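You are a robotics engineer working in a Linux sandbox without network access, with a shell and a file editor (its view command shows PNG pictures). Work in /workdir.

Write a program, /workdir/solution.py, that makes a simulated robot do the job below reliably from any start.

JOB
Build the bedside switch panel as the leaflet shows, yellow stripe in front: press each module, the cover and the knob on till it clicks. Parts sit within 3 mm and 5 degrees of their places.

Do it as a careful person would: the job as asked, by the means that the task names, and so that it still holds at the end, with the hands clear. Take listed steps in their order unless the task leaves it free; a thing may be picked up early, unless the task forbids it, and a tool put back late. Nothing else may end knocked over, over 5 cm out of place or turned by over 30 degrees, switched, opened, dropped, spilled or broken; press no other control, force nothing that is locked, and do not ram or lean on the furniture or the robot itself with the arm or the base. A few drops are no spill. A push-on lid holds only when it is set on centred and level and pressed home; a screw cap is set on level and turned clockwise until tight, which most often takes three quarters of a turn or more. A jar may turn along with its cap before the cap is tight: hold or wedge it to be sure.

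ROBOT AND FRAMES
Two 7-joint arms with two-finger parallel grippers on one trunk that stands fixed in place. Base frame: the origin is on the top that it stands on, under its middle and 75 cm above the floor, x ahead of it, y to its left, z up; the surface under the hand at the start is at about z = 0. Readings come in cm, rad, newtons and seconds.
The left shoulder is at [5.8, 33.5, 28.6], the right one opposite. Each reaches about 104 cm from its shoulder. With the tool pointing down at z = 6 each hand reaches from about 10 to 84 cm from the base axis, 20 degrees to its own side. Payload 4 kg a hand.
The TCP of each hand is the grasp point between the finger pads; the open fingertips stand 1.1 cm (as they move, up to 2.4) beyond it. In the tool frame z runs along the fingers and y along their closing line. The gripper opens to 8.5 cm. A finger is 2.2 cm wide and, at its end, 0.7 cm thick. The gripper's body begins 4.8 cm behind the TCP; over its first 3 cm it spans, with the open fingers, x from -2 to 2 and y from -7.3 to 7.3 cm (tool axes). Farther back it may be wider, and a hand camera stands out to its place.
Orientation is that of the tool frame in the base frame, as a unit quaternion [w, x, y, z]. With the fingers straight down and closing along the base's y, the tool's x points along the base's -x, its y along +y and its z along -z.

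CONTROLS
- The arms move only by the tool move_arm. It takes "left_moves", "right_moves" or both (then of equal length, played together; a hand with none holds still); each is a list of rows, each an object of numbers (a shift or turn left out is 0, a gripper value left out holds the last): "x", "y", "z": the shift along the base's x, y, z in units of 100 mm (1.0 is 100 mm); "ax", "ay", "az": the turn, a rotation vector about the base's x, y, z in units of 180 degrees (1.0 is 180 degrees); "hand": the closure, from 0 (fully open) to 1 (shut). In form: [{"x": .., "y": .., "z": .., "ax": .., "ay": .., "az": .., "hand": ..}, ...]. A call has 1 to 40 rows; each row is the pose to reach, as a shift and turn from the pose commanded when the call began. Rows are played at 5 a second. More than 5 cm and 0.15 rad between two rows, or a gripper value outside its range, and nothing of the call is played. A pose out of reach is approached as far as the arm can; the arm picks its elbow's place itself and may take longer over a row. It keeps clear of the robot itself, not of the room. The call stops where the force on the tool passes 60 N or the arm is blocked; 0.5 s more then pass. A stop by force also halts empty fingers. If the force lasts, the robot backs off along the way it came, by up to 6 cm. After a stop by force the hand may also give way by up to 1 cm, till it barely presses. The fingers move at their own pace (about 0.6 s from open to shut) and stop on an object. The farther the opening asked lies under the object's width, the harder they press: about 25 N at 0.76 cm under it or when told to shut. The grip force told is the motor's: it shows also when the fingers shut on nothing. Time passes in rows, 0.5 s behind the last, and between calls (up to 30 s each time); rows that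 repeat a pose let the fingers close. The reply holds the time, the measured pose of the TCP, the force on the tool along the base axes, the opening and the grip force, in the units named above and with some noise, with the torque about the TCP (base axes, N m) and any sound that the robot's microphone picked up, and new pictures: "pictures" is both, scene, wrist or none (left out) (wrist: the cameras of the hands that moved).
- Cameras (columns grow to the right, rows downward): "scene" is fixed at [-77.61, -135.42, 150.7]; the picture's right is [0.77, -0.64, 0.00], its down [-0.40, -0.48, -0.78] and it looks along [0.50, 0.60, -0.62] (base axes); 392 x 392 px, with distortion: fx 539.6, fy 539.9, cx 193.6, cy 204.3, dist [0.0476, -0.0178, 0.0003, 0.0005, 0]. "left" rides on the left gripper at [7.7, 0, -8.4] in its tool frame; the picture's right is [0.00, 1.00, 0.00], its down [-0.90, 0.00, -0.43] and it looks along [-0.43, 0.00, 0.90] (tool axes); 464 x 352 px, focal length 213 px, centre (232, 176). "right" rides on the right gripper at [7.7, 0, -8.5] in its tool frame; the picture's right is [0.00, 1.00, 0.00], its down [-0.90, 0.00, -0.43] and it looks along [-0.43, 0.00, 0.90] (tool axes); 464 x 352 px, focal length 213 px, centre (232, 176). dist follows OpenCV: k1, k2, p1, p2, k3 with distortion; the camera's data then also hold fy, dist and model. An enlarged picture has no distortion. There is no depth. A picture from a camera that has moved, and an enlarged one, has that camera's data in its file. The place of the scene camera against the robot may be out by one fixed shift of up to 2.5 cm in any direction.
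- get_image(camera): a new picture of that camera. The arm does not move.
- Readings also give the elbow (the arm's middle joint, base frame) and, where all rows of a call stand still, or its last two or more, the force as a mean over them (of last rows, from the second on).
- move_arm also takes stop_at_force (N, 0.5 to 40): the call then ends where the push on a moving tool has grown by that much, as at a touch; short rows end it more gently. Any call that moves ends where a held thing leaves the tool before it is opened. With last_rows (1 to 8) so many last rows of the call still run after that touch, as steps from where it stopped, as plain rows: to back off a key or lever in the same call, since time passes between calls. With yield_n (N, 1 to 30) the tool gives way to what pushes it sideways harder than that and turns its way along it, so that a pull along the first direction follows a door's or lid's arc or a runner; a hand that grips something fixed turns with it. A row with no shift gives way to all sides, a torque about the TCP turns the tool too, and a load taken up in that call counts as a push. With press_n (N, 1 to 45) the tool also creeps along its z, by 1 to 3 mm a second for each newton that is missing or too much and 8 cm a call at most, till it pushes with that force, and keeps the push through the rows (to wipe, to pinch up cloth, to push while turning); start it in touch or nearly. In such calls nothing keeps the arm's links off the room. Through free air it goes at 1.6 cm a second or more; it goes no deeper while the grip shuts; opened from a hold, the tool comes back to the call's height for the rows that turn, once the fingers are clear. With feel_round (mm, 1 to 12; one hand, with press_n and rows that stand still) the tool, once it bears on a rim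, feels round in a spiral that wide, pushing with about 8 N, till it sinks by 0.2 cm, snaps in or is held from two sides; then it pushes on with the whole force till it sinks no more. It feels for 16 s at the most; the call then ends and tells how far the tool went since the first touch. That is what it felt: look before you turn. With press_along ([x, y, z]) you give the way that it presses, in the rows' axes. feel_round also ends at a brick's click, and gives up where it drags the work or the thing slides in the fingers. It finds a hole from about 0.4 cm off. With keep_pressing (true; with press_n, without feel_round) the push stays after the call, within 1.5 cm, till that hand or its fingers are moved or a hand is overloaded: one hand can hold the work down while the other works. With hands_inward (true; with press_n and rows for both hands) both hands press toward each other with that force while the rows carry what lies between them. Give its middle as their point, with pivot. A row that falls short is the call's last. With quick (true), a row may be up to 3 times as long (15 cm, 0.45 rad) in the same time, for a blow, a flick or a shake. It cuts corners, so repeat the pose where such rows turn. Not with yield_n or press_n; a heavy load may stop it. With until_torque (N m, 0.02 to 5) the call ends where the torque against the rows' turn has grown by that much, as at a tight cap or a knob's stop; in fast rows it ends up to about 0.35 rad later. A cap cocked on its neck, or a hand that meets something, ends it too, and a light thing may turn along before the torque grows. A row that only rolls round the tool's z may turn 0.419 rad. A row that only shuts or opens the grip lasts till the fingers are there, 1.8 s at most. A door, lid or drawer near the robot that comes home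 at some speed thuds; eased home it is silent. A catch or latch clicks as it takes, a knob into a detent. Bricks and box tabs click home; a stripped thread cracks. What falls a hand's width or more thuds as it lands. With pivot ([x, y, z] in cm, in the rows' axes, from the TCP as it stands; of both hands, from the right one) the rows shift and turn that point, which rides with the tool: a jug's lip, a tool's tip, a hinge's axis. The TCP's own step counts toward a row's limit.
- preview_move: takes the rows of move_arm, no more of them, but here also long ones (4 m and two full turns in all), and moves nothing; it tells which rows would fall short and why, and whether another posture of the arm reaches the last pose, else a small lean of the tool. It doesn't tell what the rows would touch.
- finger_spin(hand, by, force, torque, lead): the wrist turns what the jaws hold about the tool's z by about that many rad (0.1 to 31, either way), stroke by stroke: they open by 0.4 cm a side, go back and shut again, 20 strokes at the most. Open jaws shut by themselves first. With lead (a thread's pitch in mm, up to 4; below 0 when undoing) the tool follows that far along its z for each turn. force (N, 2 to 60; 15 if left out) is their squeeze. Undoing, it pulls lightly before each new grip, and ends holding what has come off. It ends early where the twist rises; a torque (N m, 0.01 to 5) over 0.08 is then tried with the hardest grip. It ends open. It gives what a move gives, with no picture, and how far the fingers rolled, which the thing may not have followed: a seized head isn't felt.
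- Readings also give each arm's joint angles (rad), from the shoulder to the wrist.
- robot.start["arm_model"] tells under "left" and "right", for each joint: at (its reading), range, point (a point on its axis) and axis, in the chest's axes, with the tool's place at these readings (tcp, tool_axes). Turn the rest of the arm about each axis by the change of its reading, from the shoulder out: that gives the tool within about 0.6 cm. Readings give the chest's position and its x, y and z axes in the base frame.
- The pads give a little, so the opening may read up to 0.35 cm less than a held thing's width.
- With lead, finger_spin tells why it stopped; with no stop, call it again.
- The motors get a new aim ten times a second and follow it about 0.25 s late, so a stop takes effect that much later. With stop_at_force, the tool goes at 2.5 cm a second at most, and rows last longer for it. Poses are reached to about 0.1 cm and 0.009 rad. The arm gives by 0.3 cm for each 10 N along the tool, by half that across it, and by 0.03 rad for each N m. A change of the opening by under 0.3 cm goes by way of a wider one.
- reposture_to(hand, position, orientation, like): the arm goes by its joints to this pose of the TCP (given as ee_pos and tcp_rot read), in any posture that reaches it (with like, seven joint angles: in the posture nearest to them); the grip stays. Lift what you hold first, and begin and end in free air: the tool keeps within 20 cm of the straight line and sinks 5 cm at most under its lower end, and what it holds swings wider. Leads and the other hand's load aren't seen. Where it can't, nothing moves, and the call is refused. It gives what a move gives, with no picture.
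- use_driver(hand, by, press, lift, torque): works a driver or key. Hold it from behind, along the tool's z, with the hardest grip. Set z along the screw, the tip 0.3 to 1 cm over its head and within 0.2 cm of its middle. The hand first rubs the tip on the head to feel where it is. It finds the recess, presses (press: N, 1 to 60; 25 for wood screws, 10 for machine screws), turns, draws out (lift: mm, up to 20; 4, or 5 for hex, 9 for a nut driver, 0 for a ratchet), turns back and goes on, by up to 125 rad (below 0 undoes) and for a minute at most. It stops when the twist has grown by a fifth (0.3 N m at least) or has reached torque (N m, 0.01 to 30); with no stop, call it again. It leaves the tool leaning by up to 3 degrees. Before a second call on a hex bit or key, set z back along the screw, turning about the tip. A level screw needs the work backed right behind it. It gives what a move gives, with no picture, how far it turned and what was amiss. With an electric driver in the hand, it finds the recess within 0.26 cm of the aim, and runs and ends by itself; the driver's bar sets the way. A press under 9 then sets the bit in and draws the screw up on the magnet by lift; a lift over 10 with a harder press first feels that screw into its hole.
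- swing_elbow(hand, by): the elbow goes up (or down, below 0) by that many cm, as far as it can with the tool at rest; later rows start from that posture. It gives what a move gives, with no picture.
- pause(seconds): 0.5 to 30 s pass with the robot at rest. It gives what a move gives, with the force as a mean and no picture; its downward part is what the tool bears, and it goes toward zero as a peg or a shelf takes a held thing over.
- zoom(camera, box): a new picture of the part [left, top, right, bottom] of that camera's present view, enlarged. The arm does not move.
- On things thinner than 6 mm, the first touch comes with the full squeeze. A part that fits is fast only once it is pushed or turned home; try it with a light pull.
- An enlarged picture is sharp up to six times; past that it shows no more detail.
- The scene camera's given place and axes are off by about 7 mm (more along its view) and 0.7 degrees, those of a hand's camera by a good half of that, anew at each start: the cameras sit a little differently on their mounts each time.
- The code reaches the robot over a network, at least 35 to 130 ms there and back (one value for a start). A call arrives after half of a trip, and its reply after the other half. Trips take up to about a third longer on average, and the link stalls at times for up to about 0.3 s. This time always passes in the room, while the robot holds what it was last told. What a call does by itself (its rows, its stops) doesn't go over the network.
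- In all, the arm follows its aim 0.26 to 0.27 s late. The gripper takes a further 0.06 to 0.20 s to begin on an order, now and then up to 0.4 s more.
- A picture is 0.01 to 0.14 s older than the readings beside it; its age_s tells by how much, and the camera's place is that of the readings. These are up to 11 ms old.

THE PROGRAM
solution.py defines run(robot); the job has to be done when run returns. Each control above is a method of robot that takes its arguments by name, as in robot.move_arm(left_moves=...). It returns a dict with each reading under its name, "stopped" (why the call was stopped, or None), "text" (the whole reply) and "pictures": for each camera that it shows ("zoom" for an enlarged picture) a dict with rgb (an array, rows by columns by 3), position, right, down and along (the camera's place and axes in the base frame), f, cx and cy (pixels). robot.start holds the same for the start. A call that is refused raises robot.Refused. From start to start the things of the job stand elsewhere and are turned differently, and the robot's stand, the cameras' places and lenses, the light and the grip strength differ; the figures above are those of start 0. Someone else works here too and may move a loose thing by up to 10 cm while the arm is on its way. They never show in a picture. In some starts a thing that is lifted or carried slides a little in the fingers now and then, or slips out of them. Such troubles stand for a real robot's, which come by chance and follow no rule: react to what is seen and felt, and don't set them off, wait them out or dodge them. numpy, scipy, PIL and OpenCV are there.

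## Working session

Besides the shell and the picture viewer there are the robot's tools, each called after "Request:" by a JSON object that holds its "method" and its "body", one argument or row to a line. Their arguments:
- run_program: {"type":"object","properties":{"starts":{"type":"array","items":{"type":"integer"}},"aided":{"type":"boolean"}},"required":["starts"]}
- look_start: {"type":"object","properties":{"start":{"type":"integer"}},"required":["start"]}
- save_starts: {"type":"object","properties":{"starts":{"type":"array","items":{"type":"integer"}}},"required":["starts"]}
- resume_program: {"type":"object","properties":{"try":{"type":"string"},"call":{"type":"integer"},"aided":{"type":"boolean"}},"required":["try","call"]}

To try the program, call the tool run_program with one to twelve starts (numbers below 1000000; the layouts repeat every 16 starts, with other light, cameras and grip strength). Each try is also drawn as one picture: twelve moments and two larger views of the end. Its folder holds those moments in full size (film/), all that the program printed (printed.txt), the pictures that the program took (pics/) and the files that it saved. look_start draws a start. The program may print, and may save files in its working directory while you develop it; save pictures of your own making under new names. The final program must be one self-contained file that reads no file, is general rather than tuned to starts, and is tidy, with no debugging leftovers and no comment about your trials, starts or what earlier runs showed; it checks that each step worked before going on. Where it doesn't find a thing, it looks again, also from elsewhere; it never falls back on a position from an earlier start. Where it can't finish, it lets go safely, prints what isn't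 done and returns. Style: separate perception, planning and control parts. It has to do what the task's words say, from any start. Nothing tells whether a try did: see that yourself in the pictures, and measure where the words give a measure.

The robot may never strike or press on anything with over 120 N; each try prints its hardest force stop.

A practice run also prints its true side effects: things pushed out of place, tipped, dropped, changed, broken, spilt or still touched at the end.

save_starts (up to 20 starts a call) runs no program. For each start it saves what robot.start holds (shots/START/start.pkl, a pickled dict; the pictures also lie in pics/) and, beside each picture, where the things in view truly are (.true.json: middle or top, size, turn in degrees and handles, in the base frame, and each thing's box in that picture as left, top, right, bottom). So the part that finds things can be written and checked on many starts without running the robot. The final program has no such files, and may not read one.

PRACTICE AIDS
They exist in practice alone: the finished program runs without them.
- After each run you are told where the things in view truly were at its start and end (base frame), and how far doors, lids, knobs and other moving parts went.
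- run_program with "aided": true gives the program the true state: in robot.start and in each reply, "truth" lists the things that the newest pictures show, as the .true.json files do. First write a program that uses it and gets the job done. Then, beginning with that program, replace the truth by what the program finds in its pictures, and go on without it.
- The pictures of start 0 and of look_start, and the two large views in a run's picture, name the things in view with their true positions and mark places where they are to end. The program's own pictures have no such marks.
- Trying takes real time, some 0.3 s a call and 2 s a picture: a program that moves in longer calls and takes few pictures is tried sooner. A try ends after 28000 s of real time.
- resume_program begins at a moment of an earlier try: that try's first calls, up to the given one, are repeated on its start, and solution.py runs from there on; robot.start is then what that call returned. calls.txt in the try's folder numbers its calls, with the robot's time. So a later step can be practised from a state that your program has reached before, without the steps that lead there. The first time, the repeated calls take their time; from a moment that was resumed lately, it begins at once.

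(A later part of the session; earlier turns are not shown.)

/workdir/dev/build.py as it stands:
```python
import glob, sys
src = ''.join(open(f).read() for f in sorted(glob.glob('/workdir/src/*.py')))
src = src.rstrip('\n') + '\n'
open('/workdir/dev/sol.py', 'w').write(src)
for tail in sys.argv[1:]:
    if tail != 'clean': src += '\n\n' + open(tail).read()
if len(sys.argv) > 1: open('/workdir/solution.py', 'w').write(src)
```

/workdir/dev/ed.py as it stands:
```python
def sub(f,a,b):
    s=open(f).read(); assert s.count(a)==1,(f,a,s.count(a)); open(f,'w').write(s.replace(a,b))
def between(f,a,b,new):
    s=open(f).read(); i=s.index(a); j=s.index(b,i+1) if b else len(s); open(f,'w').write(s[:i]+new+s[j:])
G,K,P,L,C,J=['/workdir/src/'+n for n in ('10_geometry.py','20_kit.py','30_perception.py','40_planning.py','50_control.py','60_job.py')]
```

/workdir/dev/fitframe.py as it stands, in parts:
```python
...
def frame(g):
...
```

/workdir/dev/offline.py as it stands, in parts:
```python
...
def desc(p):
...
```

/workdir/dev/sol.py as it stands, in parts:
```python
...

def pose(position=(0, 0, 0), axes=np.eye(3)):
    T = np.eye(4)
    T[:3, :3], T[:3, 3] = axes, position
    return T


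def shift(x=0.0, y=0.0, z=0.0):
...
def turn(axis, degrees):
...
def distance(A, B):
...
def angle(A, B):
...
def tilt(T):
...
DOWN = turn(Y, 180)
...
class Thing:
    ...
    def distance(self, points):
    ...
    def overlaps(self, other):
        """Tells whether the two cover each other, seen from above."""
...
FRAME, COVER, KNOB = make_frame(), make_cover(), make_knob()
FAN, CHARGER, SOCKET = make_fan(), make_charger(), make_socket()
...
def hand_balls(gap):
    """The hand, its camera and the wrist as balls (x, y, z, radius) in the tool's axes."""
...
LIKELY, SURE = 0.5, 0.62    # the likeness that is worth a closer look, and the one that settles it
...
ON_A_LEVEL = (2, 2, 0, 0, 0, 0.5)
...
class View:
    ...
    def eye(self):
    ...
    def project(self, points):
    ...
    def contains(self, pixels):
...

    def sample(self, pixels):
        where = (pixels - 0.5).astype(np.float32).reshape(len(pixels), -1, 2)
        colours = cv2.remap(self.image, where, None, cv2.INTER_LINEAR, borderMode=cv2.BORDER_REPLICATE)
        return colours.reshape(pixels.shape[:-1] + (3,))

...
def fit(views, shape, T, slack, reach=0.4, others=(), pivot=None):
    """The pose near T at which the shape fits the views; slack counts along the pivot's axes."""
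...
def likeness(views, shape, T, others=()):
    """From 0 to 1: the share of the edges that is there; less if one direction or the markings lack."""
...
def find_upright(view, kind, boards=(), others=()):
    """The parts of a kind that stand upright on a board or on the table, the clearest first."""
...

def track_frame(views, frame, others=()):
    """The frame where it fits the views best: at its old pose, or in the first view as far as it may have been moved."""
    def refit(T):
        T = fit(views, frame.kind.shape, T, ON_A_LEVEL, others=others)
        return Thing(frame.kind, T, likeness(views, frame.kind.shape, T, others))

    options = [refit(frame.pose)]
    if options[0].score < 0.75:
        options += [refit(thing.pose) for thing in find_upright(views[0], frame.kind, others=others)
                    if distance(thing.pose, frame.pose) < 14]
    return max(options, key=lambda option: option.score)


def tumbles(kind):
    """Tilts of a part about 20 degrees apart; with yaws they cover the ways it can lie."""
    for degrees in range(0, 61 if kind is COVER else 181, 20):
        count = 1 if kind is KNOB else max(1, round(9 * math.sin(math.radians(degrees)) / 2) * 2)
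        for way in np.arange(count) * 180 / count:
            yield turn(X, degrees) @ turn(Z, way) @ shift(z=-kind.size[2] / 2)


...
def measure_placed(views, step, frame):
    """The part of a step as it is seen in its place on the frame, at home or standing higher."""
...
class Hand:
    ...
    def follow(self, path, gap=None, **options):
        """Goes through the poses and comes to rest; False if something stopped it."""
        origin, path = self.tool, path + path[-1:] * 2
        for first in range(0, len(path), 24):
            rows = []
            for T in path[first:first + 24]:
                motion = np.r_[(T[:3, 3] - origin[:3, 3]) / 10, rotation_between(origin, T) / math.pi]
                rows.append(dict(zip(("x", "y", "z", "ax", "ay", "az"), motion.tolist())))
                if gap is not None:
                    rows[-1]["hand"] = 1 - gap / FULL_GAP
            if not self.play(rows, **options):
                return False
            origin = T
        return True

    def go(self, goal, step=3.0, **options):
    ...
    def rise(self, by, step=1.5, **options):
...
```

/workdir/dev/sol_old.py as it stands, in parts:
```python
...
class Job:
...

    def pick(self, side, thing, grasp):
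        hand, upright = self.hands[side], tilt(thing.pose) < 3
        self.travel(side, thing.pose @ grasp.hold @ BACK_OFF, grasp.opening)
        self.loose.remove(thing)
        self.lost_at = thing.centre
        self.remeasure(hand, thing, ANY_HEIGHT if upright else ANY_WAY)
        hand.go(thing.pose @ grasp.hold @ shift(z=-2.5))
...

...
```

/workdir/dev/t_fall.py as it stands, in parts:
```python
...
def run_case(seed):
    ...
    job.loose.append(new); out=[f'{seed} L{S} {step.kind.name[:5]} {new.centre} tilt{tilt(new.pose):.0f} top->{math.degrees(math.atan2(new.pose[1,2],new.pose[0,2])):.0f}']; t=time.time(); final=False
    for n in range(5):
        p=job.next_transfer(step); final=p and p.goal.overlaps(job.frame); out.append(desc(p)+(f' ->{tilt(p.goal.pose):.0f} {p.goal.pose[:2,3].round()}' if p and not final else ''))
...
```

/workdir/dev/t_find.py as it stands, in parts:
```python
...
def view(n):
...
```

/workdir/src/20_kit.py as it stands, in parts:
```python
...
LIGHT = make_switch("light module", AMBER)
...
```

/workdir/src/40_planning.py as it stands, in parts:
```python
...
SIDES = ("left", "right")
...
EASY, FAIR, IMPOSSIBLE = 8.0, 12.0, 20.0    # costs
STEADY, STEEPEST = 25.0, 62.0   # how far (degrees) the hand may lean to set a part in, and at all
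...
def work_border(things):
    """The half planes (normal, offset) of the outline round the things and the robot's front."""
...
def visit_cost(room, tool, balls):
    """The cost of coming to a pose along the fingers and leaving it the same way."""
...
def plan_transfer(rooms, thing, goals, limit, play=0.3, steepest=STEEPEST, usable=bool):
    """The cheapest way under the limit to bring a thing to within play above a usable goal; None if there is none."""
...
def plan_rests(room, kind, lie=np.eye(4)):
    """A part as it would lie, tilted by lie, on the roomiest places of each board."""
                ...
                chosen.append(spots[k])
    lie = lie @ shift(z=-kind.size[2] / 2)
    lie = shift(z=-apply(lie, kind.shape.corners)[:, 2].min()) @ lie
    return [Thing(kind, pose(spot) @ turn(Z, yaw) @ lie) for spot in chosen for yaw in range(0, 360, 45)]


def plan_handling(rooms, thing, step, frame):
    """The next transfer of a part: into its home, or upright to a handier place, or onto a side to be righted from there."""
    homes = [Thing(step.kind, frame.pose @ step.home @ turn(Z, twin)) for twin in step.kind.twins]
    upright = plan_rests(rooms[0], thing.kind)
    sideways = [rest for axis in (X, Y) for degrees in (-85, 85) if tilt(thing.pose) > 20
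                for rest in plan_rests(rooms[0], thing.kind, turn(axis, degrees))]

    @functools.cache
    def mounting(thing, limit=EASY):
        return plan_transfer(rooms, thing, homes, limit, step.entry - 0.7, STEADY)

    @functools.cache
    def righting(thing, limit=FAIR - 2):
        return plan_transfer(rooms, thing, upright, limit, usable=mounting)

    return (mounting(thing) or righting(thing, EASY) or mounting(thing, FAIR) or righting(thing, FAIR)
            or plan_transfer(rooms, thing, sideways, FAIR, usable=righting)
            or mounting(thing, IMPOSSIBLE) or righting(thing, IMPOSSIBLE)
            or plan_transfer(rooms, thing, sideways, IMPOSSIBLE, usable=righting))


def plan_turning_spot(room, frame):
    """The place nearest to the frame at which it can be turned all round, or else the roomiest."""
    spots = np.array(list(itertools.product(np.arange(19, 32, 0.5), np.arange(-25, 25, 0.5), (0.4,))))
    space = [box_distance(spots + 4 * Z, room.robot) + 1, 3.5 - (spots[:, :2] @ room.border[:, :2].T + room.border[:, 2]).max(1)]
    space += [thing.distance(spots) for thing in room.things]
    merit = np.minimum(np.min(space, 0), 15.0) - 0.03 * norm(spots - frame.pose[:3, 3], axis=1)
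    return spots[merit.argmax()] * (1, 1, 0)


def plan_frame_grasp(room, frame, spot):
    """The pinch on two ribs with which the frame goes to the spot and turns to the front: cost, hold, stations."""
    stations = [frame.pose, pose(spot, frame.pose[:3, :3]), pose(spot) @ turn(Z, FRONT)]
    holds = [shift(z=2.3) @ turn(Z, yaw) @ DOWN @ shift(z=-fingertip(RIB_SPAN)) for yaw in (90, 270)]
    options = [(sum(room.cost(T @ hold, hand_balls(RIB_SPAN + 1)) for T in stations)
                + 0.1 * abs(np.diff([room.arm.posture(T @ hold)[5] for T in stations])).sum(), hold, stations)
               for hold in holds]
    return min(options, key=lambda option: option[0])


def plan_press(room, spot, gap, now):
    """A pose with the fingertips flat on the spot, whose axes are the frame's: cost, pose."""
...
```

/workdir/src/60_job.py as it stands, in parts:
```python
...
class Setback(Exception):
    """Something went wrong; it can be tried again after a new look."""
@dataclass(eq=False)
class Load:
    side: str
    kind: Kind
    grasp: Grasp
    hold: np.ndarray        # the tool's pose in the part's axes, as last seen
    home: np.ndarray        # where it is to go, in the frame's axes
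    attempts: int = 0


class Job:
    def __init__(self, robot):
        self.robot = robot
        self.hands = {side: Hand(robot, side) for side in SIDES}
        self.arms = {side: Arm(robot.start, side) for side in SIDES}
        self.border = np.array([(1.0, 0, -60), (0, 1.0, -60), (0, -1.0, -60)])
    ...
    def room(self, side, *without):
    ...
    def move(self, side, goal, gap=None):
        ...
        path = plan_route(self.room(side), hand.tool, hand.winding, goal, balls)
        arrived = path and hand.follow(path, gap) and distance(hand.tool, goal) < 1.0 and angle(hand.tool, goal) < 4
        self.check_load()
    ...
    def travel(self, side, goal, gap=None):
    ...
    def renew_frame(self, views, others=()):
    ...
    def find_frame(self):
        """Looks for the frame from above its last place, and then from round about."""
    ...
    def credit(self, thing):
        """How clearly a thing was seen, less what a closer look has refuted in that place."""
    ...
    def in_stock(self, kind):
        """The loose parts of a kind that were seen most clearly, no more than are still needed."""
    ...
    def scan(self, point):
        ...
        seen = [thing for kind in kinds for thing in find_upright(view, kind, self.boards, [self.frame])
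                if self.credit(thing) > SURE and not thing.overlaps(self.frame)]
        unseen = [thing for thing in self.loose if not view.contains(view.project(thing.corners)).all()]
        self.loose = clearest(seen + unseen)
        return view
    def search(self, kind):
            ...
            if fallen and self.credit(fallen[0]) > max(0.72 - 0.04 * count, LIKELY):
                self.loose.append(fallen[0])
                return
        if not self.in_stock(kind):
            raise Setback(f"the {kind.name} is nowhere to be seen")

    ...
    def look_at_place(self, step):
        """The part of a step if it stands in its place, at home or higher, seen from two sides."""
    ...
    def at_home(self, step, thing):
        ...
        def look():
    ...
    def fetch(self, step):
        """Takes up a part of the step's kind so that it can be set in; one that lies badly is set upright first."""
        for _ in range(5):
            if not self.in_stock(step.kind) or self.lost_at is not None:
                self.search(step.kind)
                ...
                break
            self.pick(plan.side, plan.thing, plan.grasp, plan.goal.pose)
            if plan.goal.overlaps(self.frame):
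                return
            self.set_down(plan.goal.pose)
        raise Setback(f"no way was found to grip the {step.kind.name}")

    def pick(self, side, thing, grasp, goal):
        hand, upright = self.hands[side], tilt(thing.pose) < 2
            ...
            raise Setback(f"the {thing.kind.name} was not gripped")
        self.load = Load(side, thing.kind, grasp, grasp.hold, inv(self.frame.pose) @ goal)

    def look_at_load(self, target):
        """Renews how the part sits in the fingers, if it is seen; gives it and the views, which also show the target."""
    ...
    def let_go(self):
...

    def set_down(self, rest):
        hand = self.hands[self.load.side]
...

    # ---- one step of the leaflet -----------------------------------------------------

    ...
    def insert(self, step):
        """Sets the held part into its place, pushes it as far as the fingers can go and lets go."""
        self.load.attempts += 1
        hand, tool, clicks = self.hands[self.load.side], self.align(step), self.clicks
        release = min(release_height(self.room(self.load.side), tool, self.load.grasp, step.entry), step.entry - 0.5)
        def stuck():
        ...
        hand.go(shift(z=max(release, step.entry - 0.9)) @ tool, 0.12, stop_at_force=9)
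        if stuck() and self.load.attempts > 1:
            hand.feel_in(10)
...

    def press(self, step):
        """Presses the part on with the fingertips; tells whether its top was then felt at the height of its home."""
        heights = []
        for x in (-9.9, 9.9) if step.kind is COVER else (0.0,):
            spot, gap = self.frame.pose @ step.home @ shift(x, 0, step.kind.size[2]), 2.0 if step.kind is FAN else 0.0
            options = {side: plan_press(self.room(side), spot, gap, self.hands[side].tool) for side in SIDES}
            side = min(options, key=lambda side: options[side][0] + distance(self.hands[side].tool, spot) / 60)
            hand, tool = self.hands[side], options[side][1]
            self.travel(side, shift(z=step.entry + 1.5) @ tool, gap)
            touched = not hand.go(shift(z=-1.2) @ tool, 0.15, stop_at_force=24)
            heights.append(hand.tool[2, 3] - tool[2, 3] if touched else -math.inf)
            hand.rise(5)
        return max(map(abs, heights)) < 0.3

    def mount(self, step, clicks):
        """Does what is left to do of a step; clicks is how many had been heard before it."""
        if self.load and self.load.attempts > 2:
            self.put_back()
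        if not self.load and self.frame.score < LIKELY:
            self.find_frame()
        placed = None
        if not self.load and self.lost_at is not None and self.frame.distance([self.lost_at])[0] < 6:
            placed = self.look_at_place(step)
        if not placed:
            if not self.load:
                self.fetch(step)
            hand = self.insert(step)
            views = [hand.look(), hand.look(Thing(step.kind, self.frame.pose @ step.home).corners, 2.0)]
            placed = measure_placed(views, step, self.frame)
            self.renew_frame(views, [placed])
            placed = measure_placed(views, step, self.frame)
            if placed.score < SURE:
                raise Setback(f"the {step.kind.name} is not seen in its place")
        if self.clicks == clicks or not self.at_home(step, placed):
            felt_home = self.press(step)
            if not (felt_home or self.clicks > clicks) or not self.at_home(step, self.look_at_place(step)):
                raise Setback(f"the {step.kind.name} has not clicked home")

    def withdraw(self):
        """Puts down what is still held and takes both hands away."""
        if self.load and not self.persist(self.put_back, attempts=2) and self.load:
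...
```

```bash
cd /workdir/dev; export OMP_NUM_THREADS=1; cat > /tmp/e.py <<'E'
import sys; sys.path.insert(0,'/workdir/dev')
from ed import *
# --- control
sub(C,'''        """Goes through the poses and comes to rest; False if something stopped it."""''','''        """Goes through the poses and comes to rest; False if it was stopped or fell short."""''')
sub(C,'''            origin = T
        return True
''','''            origin = T
        return distance(self.tool, origin) < 0.8 and angle(self.tool, origin) < 4
''')
sub(J,'''path and hand.follow(path, gap) and distance(hand.tool, goal) < 1.0 and angle(hand.tool, goal) < 4''','''path and hand.follow(path, gap)''')

# --- perception
between(P,'def track_frame','def tumbles','''def track_frame(views, frame, others=()):
    """The frame where it fits the views best: at its old pose, a slot or so along, or as far as it may have been moved."""
    def refit(T):
        T = fit(views, frame.kind.shape, T, ON_A_LEVEL, others=others)
        return Thing(frame.kind, T, likeness(views, frame.kind.shape, T, others))

    options = [refit(frame.pose @ shift(x)) for x in (0, -2.25, 2.25)]
    if max(option.score for option in options) < 0.75:
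        options += [refit(thing.pose) for thing in find_upright(views[0], frame.kind, others=others)
                    if distance(thing.pose, frame.pose) < 14]
    return max(options, key=lambda option: option.score + 0.03 * (option is options[0]))


''')

# --- planning
between(L,'def plan_handling','def plan_turning_spot','''def plan_handling(rooms, thing, step, frame):
    """The next transfer of a part: into its home if that is easy, else to a rest from which it gets there.

    That rest is upright; or on a side, to be righted from there; or as it lies, but with more room round it.
    """
    homes = [Thing(step.kind, frame.pose @ step.home @ turn(Z, twin)) for twin in step.kind.twins]
    upright, sideways, as_it_lies = plan_rests(rooms[0], thing.kind), [], []
    if tilt(thing.pose) > 20:
        sideways = [rest for axis in (X, Y) for degrees in (-85, 85)
                    for rest in plan_rests(rooms[0], thing.kind, turn(axis, degrees))]
        as_it_lies = plan_rests(rooms[0], thing.kind, thing.pose)

    @functools.cache
    def mounting(thing, limit=EASY):
        return plan_transfer(rooms, thing, homes, limit, step.entry - 0.7, STEADY)

    @functools.cache
    def righting(thing, limit=FAIR):
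        return plan_transfer(rooms, thing, upright, limit, usable=mounting)

    @functools.cache
    def toppling(thing, limit=FAIR):
        return plan_transfer(rooms, thing, sideways, limit, usable=righting)

    def freeing(thing, limit):
        return plan_transfer(rooms, thing, as_it_lies, limit, usable=lambda rest: righting(rest) or toppling(rest))

    return (mounting(thing) or righting(thing, EASY) or mounting(thing, FAIR) or righting(thing)
            or toppling(thing) or freeing(thing, FAIR) or mounting(thing, IMPOSSIBLE)
            or righting(thing, IMPOSSIBLE) or toppling(thing, IMPOSSIBLE) or freeing(thing, IMPOSSIBLE))


def plan_putting_back(room, origin, hold, opening):
    """The rest at which a held part is best left: where it came from, upright on a board, or else as it hangs."""
    def cost(rest):
        tool = shift(z=0.3) @ rest.pose @ hold
        return visit_cost(room, tool, hand_balls(opening)) + (180 - tilt(tool)) / 14 + 4 * (tilt(rest.pose) > 20)

    rests = plan_rests(room, origin.kind) + plan_rests(room, origin.kind, DOWN @ inv(hold))
    return min([origin] + rests, key=lambda rest: cost(rest) - 2 * (rest is origin))


''')
sub(L,'''    lie = lie @ shift(z=-kind.size[2] / 2)
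''','''    lie = pose(axes=lie[:3, :3]) @ shift(z=-kind.size[2] / 2)
''')
sub(G,'def pose(position=(0, 0, 0), axes=np.eye(3)):','def pose(position=(0, 0, 0), axes=np.eye(3)):')

# --- job
between(J,'class Load:','class Job','''class Load:
    side: str
    origin: Thing           # the part as it lay
    grasp: Grasp
    hold: np.ndarray        # the tool's pose in the part's axes, as last seen
    home: np.ndarray        # where it is to go, in the frame's axes
    attempts: int           # how many more times it may be tried there

    @property
    def kind(self):
        return self.origin.kind


''')
sub(J,'''                if self.credit(thing) > SURE and not thing.overlaps(self.frame)]
        unseen = [thing for thing in self.loose if not view.contains(view.project(thing.corners)).all()]
''','''                if self.credit(thing) > SURE and not thing.overlaps(self.frame) and (kind is COVER or view.shows(thing))]
        unseen = [thing for thing in self.loose if not view.shows(thing)]
''')
sub(P,'''    def sample(self, pixels):''','''    def shows(self, thing):
        return self.contains(self.project(thing.corners)).all()

    def sample(self, pixels):''')
sub(J,'''                self.loose.append(fallen[0])
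                return
''','''                self.loose.append(fallen[0])
                self.border = work_border(self.boards + [self.frame] + fallen[:fallen[0].score > 0.75])
                return
''')
sub(J,'''            self.pick(plan.side, plan.thing, plan.grasp, plan.goal.pose)
            if plan.goal.overlaps(self.frame):
                return
            self.set_down(plan.goal.pose)
''','''            self.pick(plan.side, plan.thing, plan.grasp)
            if plan.goal.overlaps(self.frame):
                self.load.home, self.load.attempts = inv(self.frame.pose) @ plan.goal.pose, 3
                return
            self.set_down(plan.goal.pose)
''')
sub(J,'''    home: np.ndarray        # where it is to go, in the frame's axes
    attempts: int           # how many more times it may be tried there
''','''    home: np.ndarray = None     # where it is to go, in the frame's axes
    attempts: int = 0           # how many more times it may be tried there
''')
sub(J,'''    origin: Thing           # the part as it lay
    grasp: Grasp
    hold: np.ndarray        # the tool's pose''','''    origin: Thing               # the part as it lay
    grasp: Grasp
    hold: np.ndarray            # the tool's pose''')
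sub(J,'def pick(self, side, thing, grasp, goal):','def pick(self, side, thing, grasp):')
sub(J,'Load(side, thing.kind, grasp, grasp.hold, inv(self.frame.pose) @ goal)','Load(side, thing, grasp, grasp.hold)')
between(J,'    def set_down(self, rest):','    # ---- one step','''    def set_down(self, rest, check=True):
        hand, tool = self.hands[self.load.side], rest @ self.load.hold
        self.travel(self.load.side, shift(z=3.0) @ tool)
        self.look_at_load(rest)
        if check and angle(rest @ self.load.hold, tool) > 18:
            raise Setback(f"the {self.load.kind.name} has turned in the fingers")
        hand.go(shift(z=2.0) @ tool, 1.0)
        hand.go(shift(z=-1.0) @ tool, 0.15, stop_at_force=3)
        self.let_go()

    def put_back(self):
        load = self.load
        self.set_down(plan_putting_back(self.room(load.side), load.origin, load.hold, load.grasp.opening).pose, check=False)

''')
sub(J,'''        self.load.attempts += 1
''','''        self.load.attempts -= 1
''')
sub(J,'if stuck() and self.load.attempts > 1:','if stuck() and self.load.attempts < 2:')
between(J,'    def press(self, step):','    def withdraw','''    def press(self, step):
        """Presses the part on with the fingertips; tells whether its top was then felt at the height of its home."""
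        felt = []
        for x in (-9.9, 9.9) if step.kind is COVER else (0.15,):
            spot, gap = self.frame.pose @ step.home @ shift(x, 0, step.kind.size[2]), 2.0 if step.kind is FAN else 0.0
            options = {side: plan_press(self.room(side), spot, gap, self.hands[side].tool) for side in SIDES}
            side = min(options, key=lambda side: options[side][0] + distance(self.hands[side].tool, spot) / 20)
            hand, tool, clicks = self.hands[side], options[side][1], self.clicks
            self.travel(side, shift(z=step.entry + 1.0) @ tool, gap)
            for force in (24, 36):
                hand.go(shift(z=-1.2) @ tool, 0.15, stop_at_force=force)
                height = hand.tool[2, 3] - tool[2, 3]
                if self.clicks > clicks or not 0.3 < height < 1.2:
                    break
            felt.append(-0.3 < height < 0.4)
            hand.rise(5)
        return all(felt)

    def mount(self, step, clicks):
        """Does what is left to do of a step; clicks is how many had been heard before it."""
        if self.load and (not self.load.attempts or self.frame.score < LIKELY):
            self.put_back()
        if self.frame.score < LIKELY:
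            self.find_frame()
        placed = None
        if not self.load and self.lost_at is not None and self.frame.distance([self.lost_at])[0] < 6:
            placed = self.look_at_place(step)
        if not placed:
            if not self.load:
                self.fetch(step)
            hand = self.insert(step)
            views = [hand.look(), hand.look(Thing(step.kind, self.frame.pose @ step.home).corners, 2.0)]
            placed = measure_placed(views, step, self.frame)
            self.renew_frame(views, [placed])
            placed = measure_placed(views, step, self.frame)
            if placed.score < SURE:
                raise Setback(f"the {step.kind.name} is not seen in its place")
        if self.clicks == clicks or not self.at_home(step, placed):
            signs = self.press(step) + (self.clicks > clicks)
            if signs < 2 and not (signs and self.at_home(step, self.look_at_place(step))):
                raise Setback(f"the {step.kind.name} has not clicked home")

''')
E
python3 /tmp/e.py && python3 build.py && (timeout 500 python3 t_fall.py "[4,31,46,51]" > o1.txt & timeout 500 python3 t_fall.py "[15,18,29,44]" > o2.txt; wait; cat o1.txt o2.txt)
```

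```text
FAIL 4 L11 knob [19.87 -3.64  1.18] tilt90 top->46 | NONE 3s
OK   31 L8 knob [ 20.85 -21.18   1.6 ] tilt180 top->-82 | c2.1 l w2.6 t1.25 ->180 [ 26. -18.] | c9.4 l w2.6 t0.76 lean 45v/50^ ->85 [ 25. -18.] | c9.1 r w2.6 t0.83 lean 27v/58^ ->0 [27. 29.] | c2.4 r w2.6 t0.35 6s
OK   46 L8 knob [ 22.35 -23.99   1.6 ] tilt180 top->91 | c2.2 l w2.6 t1.25 ->180 [ 26. -18.] | c9.2 l w2.6 t0.76 lean 45v/50^ ->85 [ 25. -18.] | c9.1 r w2.6 t0.83 lean 27v/58^ ->0 [27. 29.] | c2.4 r w2.6 t0.35 7s
FAIL 51 L6 knob [ 17.5  -26.47   1.6 ] tilt180 top->78 | NONE 35s
FAIL 15 L14 three [20.66  2.15  5.15] tilt180 top->-168 | NONE 27s
OK   18 L14 priva [24.78 30.67  2.73] tilt172 top->-46 | c10.5 r w3.8 t1.01 lean 58^/37v ->85 [20. 27.] | c10.7 l w4.5 t2.64 lean 27v/58^ ->0 [ 20. -25.] | c5.7 l w2.2 t2.55 6s
FAIL 29 L14 fan m [17.78 27.84  3.45] tilt180 top->7 | NONE 13s
OK   44 L10 fan m [22.49 22.69  3.3 ] tilt152 top->129 | c1.6 r w4.5 t3.96 lean 2/2 ->152 [22. 20.] | c5.9 r w4.5 t3.20 lean 30v/37^ ->85 [19. 20.] | c4.1 r w4.5 t2.01 lean 27v/58^ ->0 [25. 24.] | c1.9 r w4.5 t1.35 6s
```

```bash
cd /workdir/dev; export OMP_NUM_THREADS=1; cat > t_dbg.py <<'E'
from t_fall import *
import t_fall
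def dbg(seed):
    def nt(self,step):
        thing=self.in_stock(step.kind)[-1] if step.kind is not LIGHT else self.loose[-1]
        rooms=[self.room(s,thing) for s in SIDES]; frame=self.frame
        print('boards',[b.pose[:2,3] for b in self.boards],'frame',frame.pose[:2,3],'loose',[(t.kind.name[:4],t.pose[:2,3].round()) for t in self.loose])
        homes=[Thing(step.kind, frame.pose @ step.home @ turn(Z, twin)) for twin in step.kind.twins]
        up=plan_rests(rooms[0],thing.kind); side=[r for ax in (X,Y) for d in (-85,85) for r in plan_rests(rooms[0],thing.kind,turn(ax,d))]; same=plan_rests(rooms[0],thing.kind,thing.pose)
        print('spots',[r.pose[:2,3] for r in up[::8]])
        print('mount',[round(p.cost,1) if p else None for p in [plan_transfer(rooms,r,homes,20,step.entry-.7,STEADY) for r in up]])
        print('right',[round(p.cost) if p else None for p in [plan_transfer(rooms,r,up,20) for r in side]])
        print('topple',[round(p.cost) if p else None for p in [plan_transfer(rooms,r,side,20) for r in [thing]+same]])
        print('free',desc(plan_transfer(rooms,thing,same,20)))
    Job.next_transfer=nt
    run_case(seed)
for s in eval(sys.argv[1]): dbg(s)
E
(timeout 550 python3 t_dbg.py "[15,4]" > o1.txt & timeout 550 python3 t_dbg.py "[29,51]" > o2.txt; wait; cat o1.txt o2.txt | sed 's/np.float64//g; s/array//g; s/None/-/g; s/[(),]//g')
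```

```text
boards [[21.5 35.5] [ 21.5 -17. ]] frame [21. 10.] loose ['knob' [ 17. -22.] 'cove' [ 26. -17.] 'thre' [21.  2.]]
spots [[25.85 29.65] [26.85 34.65] [15.85 -9.35] [ 16.85 -14.35]]
mount [2.2 2.7 3.1 2.5 3.1 2.5 2.2 2.2 4.2 3.3 5.4 4.6 4.1 3.3 4.3 4.2 1.7 1.7 2.3 1.9 1.7 1.7 1.7 1.7 1.9 1.9 2.5 2.0 1.9 1.9 1.9 1.9]
right [14 - - 5 5 - - - - - - 5 6 - - - 6 - 14 - - 6 6 6 6 - 11 - - 8 6 6 5 - - - 14 - - 5 6 - - - - - - 5 - 6 6 6 6 - 14 - - 8 6 6 6 - 11 - - 4 4 - - - 12 - - 4 5 - - - - - 13 - - 5 4 4 4 - 10 - - 6 4 4 4 - - - 12 - - 4 4 - - - - - - 4 5 - 4 4 4 - 13 - - 5 4 4 4 - 10 - - 6]
topple [- 13 8 11 9 13 8 11 9 16 8 14 9 16 8 14 9 9 10 8 11 9 10 8 11 9 9 8 10 9 9 8 10]
free c3.5 l w3.8 tip1.75 lean 0/0
FAIL 15 L14 three [20.66  2.15  5.15] tilt180 top->-168 | NONE 34s
boards [[26.5 35.5] [ 26.5 -17. ]] frame [20. 10.] loose ['knob' [19. -4.]]
spots [[25.85 28.65] [26.85 33.65] [25.85 -8.35] [ 26.85 -13.35]]
mount [2.4 2.4 2.4 2.4 2.4 2.4 2.4 2.4 3.6 3.6 3.6 3.6 3.6 3.6 3.6 3.6 2.3 2.3 2.3 2.3 2.3 2.3 2.3 2.3 2.3 2.3 2.3 2.3 2.3 2.3 2.3 2.3]
right [10 - - 6 6 9 - 18 - - - 6 6 12 - - 7 7 6 - - 9 17 9 6 6 6 - - 12 20 12 6 9 - 18 10 - - 6 6 12 - - - - - 6 - 9 17 9 7 7 6 - - 12 20 12 6 6 6 - - 6 6 9 - 18 10 - - 6 6 12 - - - - 6 - - 9 17 9 7 7 6 - - 12 20 12 6 6 - 18 10 - - 6 6 9 - - - - - 6 6 12 17 9 7 7 6 - - 9 20 12 6 6 6 - - 12]
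topple [- 2 2 2 2 2 2 2 2 3 3 3 3 3 3 3 3 1 1 1 1 1 1 1 1 1 1 1 1 1 1 1 1]
free NONE
FAIL 4 L11 knob [19.87 -3.64  1.18] tilt90 top->46 | NONE 37s
boards [[21.5 35.5] [ 21.5 -17. ]] frame [21. 10.] loose ['ligh' [26. 29.] 'ligh' [17. 42.] 'priv' [26. 42.] 'char' [26. 36.] 'thre' [ 17. -12.] 'knob' [ 17. -22.] 'cove' [ 26. -17.] 'fan ' [18. 28.]]
spots [[15.85 29.65] [16.85 34.65]]
mount [3.7 4.5 4.5 3.0 3.0 4.5 4.5 3.7 20.0 5.0 - 3.5 19.3 5.0 - 3.9]
right [- - - - 6 6 7 - - - - - - 6 - - 6 6 7 - - - - - - 6 - - - - - - - - 4 5 5 - - - - - - 5 - - - - 5 - - - - - 4 5 - - - - - - - 5]
topple [7 8 13 6 12 8 13 6 12 9 17 7 15 9 17 7 15]
free c5.1 l w4.5 tip3.49 lean 30v/30v
FAIL 29 L14 fan m [17.78 27.84  3.45] tilt180 top->7 | NONE 20s
boards [[21.5 25.5] [ 21.5 -27. ]] frame [21.  0.] loose ['knob' [ 17. -26.]]
spots [[25.85 18.65] [25.85 23.65] [ 25.85 -18.35] [ 26.85 -23.35]]
mount [2.3 2.3 2.3 2.3 2.3 2.3 2.3 2.3 2.4 2.4 2.4 2.4 2.4 2.4 2.4 2.4 2.5 2.5 2.5 2.5 2.5 2.5 2.5 2.5 2.6 2.6 2.6 2.6 2.6 2.6 2.6 2.6]
right [- - 6 6 6 - - - - - - 6 6 - - - 6 6 6 - - - - - 7 6 - - - - - - 6 - - - - - 6 6 6 - - - - - - 6 - - - - 6 6 6 - - - - - 7 6 - - 6 6 6 - - - - - - 6 6 - - - - - 6 - - - - - 6 6 - - - - - - 7 6 - - - - 6 6 6 - - - - - - 6 6 - - - 6 6 6 - - - - - 7 6 - - - -]
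topple [10 10 - 10 - 10 - 10 - 10 8 10 8 10 8 10 8 8 10 8 10 8 10 8 10 8 10 8 10 8 10 8 10]
free c2.3 l w2.6 tip1.25 lean 0/0
FAIL 51 L6 knob [ 17.5  -26.47   1.6 ] tilt180 top->78 | NONE 48s
```

```bash
cd /workdir/dev; export OMP_NUM_THREADS=1; cat > /tmp/e.py <<'E'
import sys; sys.path.insert(0,'/workdir/dev')
from ed import *
sub(L,'''    upright, sideways, as_it_lies = plan_rests(rooms[0], thing.kind), [], []
    if tilt(thing.pose) > 20:
        sideways = [rest for axis in (X, Y) for degrees in (-85, 85)
                    for rest in plan_rests(rooms[0], thing.kind, turn(axis, degrees))]
        as_it_lies = plan_rests(rooms[0], thing.kind, thing.pose)
''','''    upright = plan_rests(rooms[0], thing.kind)
    as_it_lies = plan_rests(rooms[0], thing.kind, thing.pose) if tilt(thing.pose) > 20 else []
    sideways = [rest for axis in (X, Y) for degrees in (-85, 85) if tilt(thing.pose) > 110
                for rest in plan_rests(rooms[0], thing.kind, turn(axis, degrees))]
''')
sub(L,'''        return plan_transfer(rooms, thing, sideways, limit, usable=righting)
''','''        plan = plan_transfer(rooms, thing, sideways, limit)
        return plan and (plan_transfer(rooms, thing, sideways, plan.cost + 2, usable=righting) or plan)
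''')
sub(J,'''        for _ in range(5):
            if not self.in_stock''','''        for _ in range(6):
            if not self.in_stock''')
sub('t_fall.py','for n in range(5):','for n in range(6):')
E
python3 /tmp/e.py && python3 build.py tail_rec.py && (timeout 500 python3 t_fall.py "[31,46,51]" > o1.txt & timeout 500 python3 t_fall.py "[15,18,29,44]" > o2.txt; wait; cat o1.txt o2.txt)
```

```text
OK   31 L8 knob [ 20.85 -21.18   1.6 ] tilt180 top->-82 | c9.9 l w2.6 t0.76 lean 45^/50v ->85 [ 25. -13.] | c1.8 l w2.6 t0.80 lean 5v/5v ->85 [ 25. -14.] | c8.9 l w2.6 t0.83 lean 27v/58^ ->0 [ 26. -18.] | c2.5 l w2.6 t0.35 4s
OK   46 L8 knob [ 22.35 -23.99   1.6 ] tilt180 top->91 | c8.5 r w2.6 t0.76 lean 45v/50^ ->85 [26. 23.] | c1.9 r w2.6 t0.80 lean 5^/5^ ->85 [25. 23.] | c9.3 l w2.6 t0.83 lean 27v/58^ ->0 [ 26. -18.] | c2.5 l w2.6 t0.35 4s
OK   51 L6 knob [ 17.5  -26.47   1.6 ] tilt180 top->78 | c10.0 l w2.6 t0.76 lean 45^/50v ->85 [ 25. -18.] | c1.8 l w2.6 t0.80 lean 5v/5v ->85 [ 26. -19.] | c5.9 l w2.6 t0.66 lean 40^/45v ->0 [ 26. -18.] | c2.5 l w2.6 t0.35 6s
OK   15 L14 three [20.66  2.15  5.15] tilt180 top->-168 | c3.5 l w3.8 t1.75 ->180 [16. -9.] | c9.4 r w4.1 t1.22 lean 45v/50^ ->85 [26. 28.] | c3.3 r w4.4 t2.75 lean 5^/5^ ->85 [27. 31.] | c5.3 r w4.4 t1.56 lean 53^/32v ->0 [26. 30.] | c2.2 r w4.5 t1.35 4s
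OK   18 L14 priva [24.78 30.67  2.73] tilt172 top->-46 | c10.5 r w3.8 t1.01 lean 58^/37v ->85 [20. 27.] | c10.7 l w4.5 t2.64 lean 27v/58^ ->0 [ 20. -25.] | c5.7 l w2.2 t2.55 6s
FAIL 29 L14 fan m [17.78 27.84  3.45] tilt180 top->7 | c7.4 r w4.4 t2.86 lean 58^/37v ->85 [17. 28.] | NONE 5s
OK   44 L10 fan m [22.49 22.69  3.3 ] tilt152 top->129 | c9.3 r w4.1 t1.22 lean 51v/50^ ->85 [25. 22.] | c4.6 r w4.1 t0.90 lean 5^/5^ ->85 [22. 20.] | c5.4 r w4.4 t1.76 lean 40^/45v ->0 [21. 20.] | c2.2 r w4.5 t1.35 2s
```

Request:
{"method": "run_program", "body": {
  "starts": [0,1,6,3],
  "aided": true
}}

```text
start 0: the program ran to its end; ended at 474 s after 220 calls; force stops 0; side effects: none; picture: runs/015_start0/film.png
truly, at the start (base frame, cm): switch frame middle [24.6, -0.2, 1.8], turned -91.0 degrees; fan module middle [22.0, 22.0, 3.0], turned -90.0 degrees; light module middle [31.0, 19.0, 2.6], turned -90.0 degrees; light module middle [22.0, 32.0, 2.6], turned -90.0 degrees; privacy module middle [29.3, 31.0, 2.6], turned -52.0 degrees; charger module middle [29.5, 24.6, 2.5], turned 158.0 degrees; three pin module middle [22.0, -22.0, 2.5], turned -90.0 degrees; fan knob middle [22.0, -32.0, 1.6], turned -90.0 degrees; cover plate middle [31.0, -27.0, 2.1], turned -90.0 degrees; kettle switch middle [47.8, 18.4, 19.7], turned to 0.0 degrees (shut 0.0, open 14.0); kettle lid middle [48.4, 28.6, 19.2], turned to -0.0 degrees (shut 0.0, open 80.0); kettle middle [48.2, 25.8, 10.8], turned -93.0 degrees; switch panel leaflet middle [51.2, -27.7, 13.3], turned -90.0 degrees; kettle base middle [48.3, 28.5, 1.2], turned -93.0 degrees; kettle cord middle [59.2, 15.6, 0.4]; kettle plug middle [67.9, 41.0, 7.0], turned -90.0 degrees
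truly, at the end (base frame, cm): switch frame middle [24.6, -0.2, 1.8], turned -91.0 degrees; fan module middle [24.7, 6.5, 3.5], turned -91.0 degrees; light module middle [24.6, 3.1, 3.1], turned -91.0 degrees; light module middle [24.6, 0.9, 3.1], turned -90.0 degrees; privacy module middle [24.5, -1.4, 3.1], turned -92.0 degrees; charger module middle [24.5, -3.6, 3.0], turned -91.0 degrees; three pin module middle [24.4, -7.0, 3.0], turned -91.0 degrees; fan knob middle [24.7, 6.5, 5.4], turned -91.0 degrees; cover plate middle [24.6, -0.2, 4.0], turned -91.0 degrees; kettle lid middle [48.4, 28.6, 19.2], turned to -0.0 degrees (shut 0.0, open 80.0); kettle switch middle [47.8, 18.4, 19.7], turned to 0.0 degrees (shut 0.0, open 14.0); hair dryer middle [46.0, 72.4, 41.8], turned -89.0 degrees; lid middle [53.5, -62.0, 21.0], turned -80.0 degrees; coiled cord middle [42.3, 74.1, 26.4]; switch panel leaflet middle [51.2, -27.7, 13.3], turned -90.0 degrees; kettle middle [48.2, 25.8, 10.8], turned -93.0 degrees
truly, parts that move: kettle switch turns from 0 (shut) to 14 (open) degrees: 0 at the start, 0 to 0 on the way, 0 at the end; kettle lid turns from 0 (shut) to 80 (open) degrees: -0 at the start, -0 to -0 on the way, -0 at the end; middle desk drawer slides from 0 (shut) to 350 (open) mm: 0 at the start, 0 to 0 on the way, 0 at the end; left desk drawer slides from 0 (shut) to 350 (open) mm: 0 at the start, 0 to 0 on the way, 0 at the end
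Setback: the fan module is no longer where it was.
The panel is built.
calls 221 pictures 64 cpu 50

start 1: the program ran to its end; ended at 560 s after 252 calls; force stops 0; side effects: none; picture: runs/015_start1/film.png
truly, at the start (base frame, cm): switch frame middle [19.2, 8.8, 1.8], turned -85.0 degrees; fan module middle [18.1, 32.9, 3.0], turned -166.0 degrees; light module middle [26.0, 29.0, 2.6], turned -90.0 degrees; light module middle [17.0, 42.0, 2.6], turned -90.0 degrees; privacy module middle [26.0, 42.0, 2.6], turned -90.0 degrees; charger module middle [26.0, 35.5, 2.5], turned -90.0 degrees; three pin module middle [17.0, -12.0, 2.5], turned -90.0 degrees; fan knob middle [17.0, -22.0, 1.6], turned -90.0 degrees; cover plate middle [26.0, -17.0, 2.1], turned -90.0 degrees; kettle lid middle [43.4, 38.6, 19.2], turned to -0.0 degrees (shut 0.0, open 80.0); spray trigger middle [41.9, 70.3, 16.7], turned to -0.0 degrees (shut 0.0, open 20.0); kettle switch middle [42.8, 28.4, 19.7], turned to 0.0 degrees (shut 0.0, open 14.0); kettle middle [43.2, 35.8, 10.8], turned -93.0 degrees; glass middle [35.5, 54.4, 5.0], turned -70.0 degrees; kettle plug middle [62.9, 50.9, 7.0], turned -90.0 degrees; kettle socket switch middle [64.1, 54.8, 7.5], turned to 14.0 degrees (shut 0.0, open 14.0)
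truly, at the end (base frame, cm): switch frame middle [19.2, 8.8, 1.8], turned -85.0 degrees; fan module middle [18.6, 15.5, 3.5], turned -84.0 degrees; light module middle [18.9, 12.2, 3.1], turned -85.0 degrees; light module middle [19.1, 9.9, 3.1], turned -85.0 degrees; privacy module middle [19.3, 7.7, 3.1], turned -85.0 degrees; charger module middle [19.5, 5.5, 3.0], turned -85.0 degrees; three pin module middle [19.8, 2.1, 3.0], turned -84.0 degrees; fan knob middle [18.6, 15.5, 5.4], turned -100.0 degrees; cover plate middle [19.2, 8.8, 4.1], turned -85.0 degrees; kettle lid middle [43.4, 38.6, 19.2], turned to -0.0 degrees (shut 0.0, open 80.0); lid middle [48.5, -52.0, 21.0], turned -80.0 degrees; kettle switch middle [42.8, 28.4, 19.7], turned to 0.0 degrees (shut 0.0, open 14.0); lid middle [48.0, -63.0, 21.0], turned -110.0 degrees; kettle middle [43.2, 35.8, 10.8], turned -93.0 degrees; still water bottle middle [48.5, -52.0, 10.7], turned -80.0 degrees; spray trigger middle [41.9, 70.3, 16.7], turned to -0.0 degrees (shut 0.0, open 20.0)
truly, parts that move: kettle lid turns from 0 (shut) to 80 (open) degrees: -0 at the start, -0 to -0 on the way, -0 at the end; spray trigger turns from 0 (shut) to 20 (open) degrees: -0 at the start, -0 to -0 on the way, -0 at the end; kettle switch turns from 0 (shut) to 14 (open) degrees: 0 at the start, 0 to 0 on the way, 0 at the end; kettle socket switch turns from 0 (shut) to 14 (open) degrees: 14 at the start, 14 to 14 on the way, 14 at the end; middle desk drawer slides from 0 (shut) to 350 (open) mm: 0 at the start, 0 to 0 on the way, 0 at the end; left desk drawer slides from 0 (shut) to 350 (open) mm: 0 at the start, 0 to 0 on the way, 0 at the end
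Setback: the right arm was stopped on its way.
Setback: the fan module is no longer where it was.
The panel is built.
calls 253 pictures 71 cpu 57

start 6: the program ran to its end; ended at 463 s after 219 calls; force stops 0; side effects: none; picture: runs/015_start6/film.png
truly, at the start (base frame, cm): switch frame middle [21.0, 0.0, 1.8], turned -90.0 degrees; fan module middle [17.0, 22.0, 3.0], turned -90.0 degrees; light module middle [26.0, 19.0, 2.6], turned -90.0 degrees; light module middle [17.0, 32.0, 2.6], turned -90.0 degrees; privacy module middle [26.0, 32.0, 2.6], turned -90.0 degrees; charger module middle [26.0, 25.5, 2.5], turned -90.0 degrees; fan knob middle [17.0, -32.0, 1.6], turned -90.0 degrees; cover plate middle [26.0, -27.0, 2.1], turned -90.0 degrees; kettle switch middle [42.8, 18.4, 19.7], turned to 0.0 degrees (shut 0.0, open 14.0); kettle lid middle [43.4, 28.6, 19.2], turned to -0.0 degrees (shut 0.0, open 80.0); kettle middle [43.2, 25.8, 10.8], turned -93.0 degrees; switch panel leaflet middle [46.2, -27.5, 13.3], turned -90.0 degrees; kettle base middle [43.3, 28.5, 1.2], turned -93.0 degrees; kettle cord middle [54.2, 15.6, 0.4]; module board middle [21.5, 25.5, 0.4], turned -90.0 degrees; glass middle [35.5, 44.4, 5.0], turned -70.0 degrees
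truly, at the end (base frame, cm): switch frame middle [21.0, 0.0, 1.8], turned -90.0 degrees; fan module middle [21.0, 6.8, 3.5], turned -90.0 degrees; light module middle [21.0, 3.4, 3.1], turned -90.0 degrees; light module middle [21.0, 1.1, 3.1], turned -89.0 degrees; privacy module middle [21.0, -1.1, 3.1], turned -90.0 degrees; charger module middle [21.1, -3.4, 3.0], turned 90.0 degrees; three pin module middle [21.0, -6.7, 3.0], turned -90.0 degrees; fan knob middle [21.0, 6.8, 5.4], turned -81.0 degrees; cover plate middle [21.0, 0.0, 4.0], turned -90.0 degrees; kettle lid middle [43.4, 28.6, 19.2], turned to -0.0 degrees (shut 0.0, open 80.0); lid middle [48.5, -62.0, 21.0], turned -80.0 degrees; kettle switch middle [42.8, 18.4, 19.7], turned to 0.0 degrees (shut 0.0, open 14.0); spray trigger middle [43.7, 58.9, 16.7], turned to -0.0 degrees (shut 0.0, open 20.0); switch panel leaflet middle [46.2, -27.5, 13.3], turned -90.0 degrees; coiled cord middle [37.3, 74.1, 26.4]; kettle middle [43.2, 25.8, 10.8], turned -93.0 degrees
truly, parts that move: kettle switch turns from 0 (shut) to 14 (open) degrees: 0 at the start, 0 to 0 on the way, 0 at the end; kettle lid turns from 0 (shut) to 80 (open) degrees: -0 at the start, -0 to -0 on the way, -0 at the end; spray trigger turns from 0 (shut) to 20 (open) degrees: -0 at the start, -0 to -0 on the way, -0 at the end; middle desk drawer slides from 0 (shut) to 350 (open) mm: 0 at the start, 0 to 0 on the way, 0 at the end; left desk drawer slides from 0 (shut) to 350 (open) mm: 0 at the start, 0 to 0 on the way, 0 at the end
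Setback: the fan module is no longer where it was.
The panel is built.
calls 220 pictures 67 cpu 52

start 3: the program ran to its end; ended at 528 s after 256 calls; force stops 0; side effects: none; picture: runs/015_start3/film.png
truly, at the start (base frame, cm): switch frame middle [23.7, 5.6, 1.8], turned -164.0 degrees; fan module middle [22.0, 32.0, 3.0], turned -90.0 degrees; light module middle [31.0, 29.0, 2.6], turned -90.0 degrees; light module middle [22.0, 42.0, 2.6], turned -90.0 degrees; privacy module middle [29.5, 41.2, 2.6], turned -63.0 degrees; charger module middle [31.0, 35.5, 2.5], turned -90.0 degrees; three pin module middle [22.0, -12.0, 2.5], turned -90.0 degrees; fan knob middle [22.0, -22.0, 1.6], turned -90.0 degrees; cover plate middle [31.0, -17.0, 2.1], turned -90.0 degrees; kettle lid middle [48.4, 38.6, 19.2], turned to -0.0 degrees (shut 0.0, open 80.0); kettle switch middle [47.8, 28.4, 19.7], turned to 0.0 degrees (shut 0.0, open 14.0); switch panel leaflet middle [51.2, -17.5, 13.3], turned -90.0 degrees; kettle middle [48.2, 35.8, 10.8], turned -93.0 degrees; spray trigger middle [43.7, 69.3, 16.7], turned to -0.0 degrees (shut 0.0, open 20.0); glass middle [40.5, 54.4, 5.0], turned -70.0 degrees; kettle base middle [48.3, 38.5, 1.2], turned -93.0 degrees
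truly, at the end (base frame, cm): switch frame middle [25.0, 10.0, 1.8], turned -90.0 degrees; fan module middle [25.0, 16.7, 3.5], turned -90.0 degrees; light module middle [25.0, 13.4, 3.1], turned -90.0 degrees; light module middle [25.0, 11.1, 3.1], turned -90.0 degrees; privacy module middle [25.0, 8.8, 3.1], turned -90.0 degrees; charger module middle [24.9, 6.6, 3.0], turned 90.0 degrees; three pin module middle [25.0, 3.2, 3.0], turned -90.0 degrees; fan knob middle [25.0, 16.7, 5.4], turned -85.0 degrees; cover plate middle [25.0, 10.0, 4.0], turned -90.0 degrees; kettle lid middle [48.4, 38.6, 19.2], turned to -0.0 degrees (shut 0.0, open 80.0); kettle switch middle [47.8, 28.4, 19.7], turned to 0.0 degrees (shut 0.0, open 14.0); lid middle [53.5, -52.0, 21.0], turned -80.0 degrees; lid middle [53.0, -63.0, 21.0], turned -110.0 degrees; kettle middle [48.2, 35.8, 10.8], turned -93.0 degrees; still water bottle middle [53.5, -52.0, 10.7], turned -80.0 degrees; spray trigger middle [43.7, 69.3, 16.7], turned to -0.0 degrees (shut 0.0, open 20.0)
truly, parts that move: kettle lid turns from 0 (shut) to 80 (open) degrees: -0 at the start, -0 to -0 on the way, -0 at the end; kettle switch turns from 0 (shut) to 14 (open) degrees: 0 at the start, 0 to 0 on the way, 0 at the end; spray trigger turns from 0 (shut) to 20 (open) degrees: -0 at the start, -0 to -0 on the way, -0 at the end; middle desk drawer slides from 0 (shut) to 350 (open) mm: 0 at the start, 0 to 0 on the way, 0 at the end
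Setback: the fingers met something at the frame.
Setback: the frame has moved.
The panel is built.
calls 257 pictures 79 cpu 52
```

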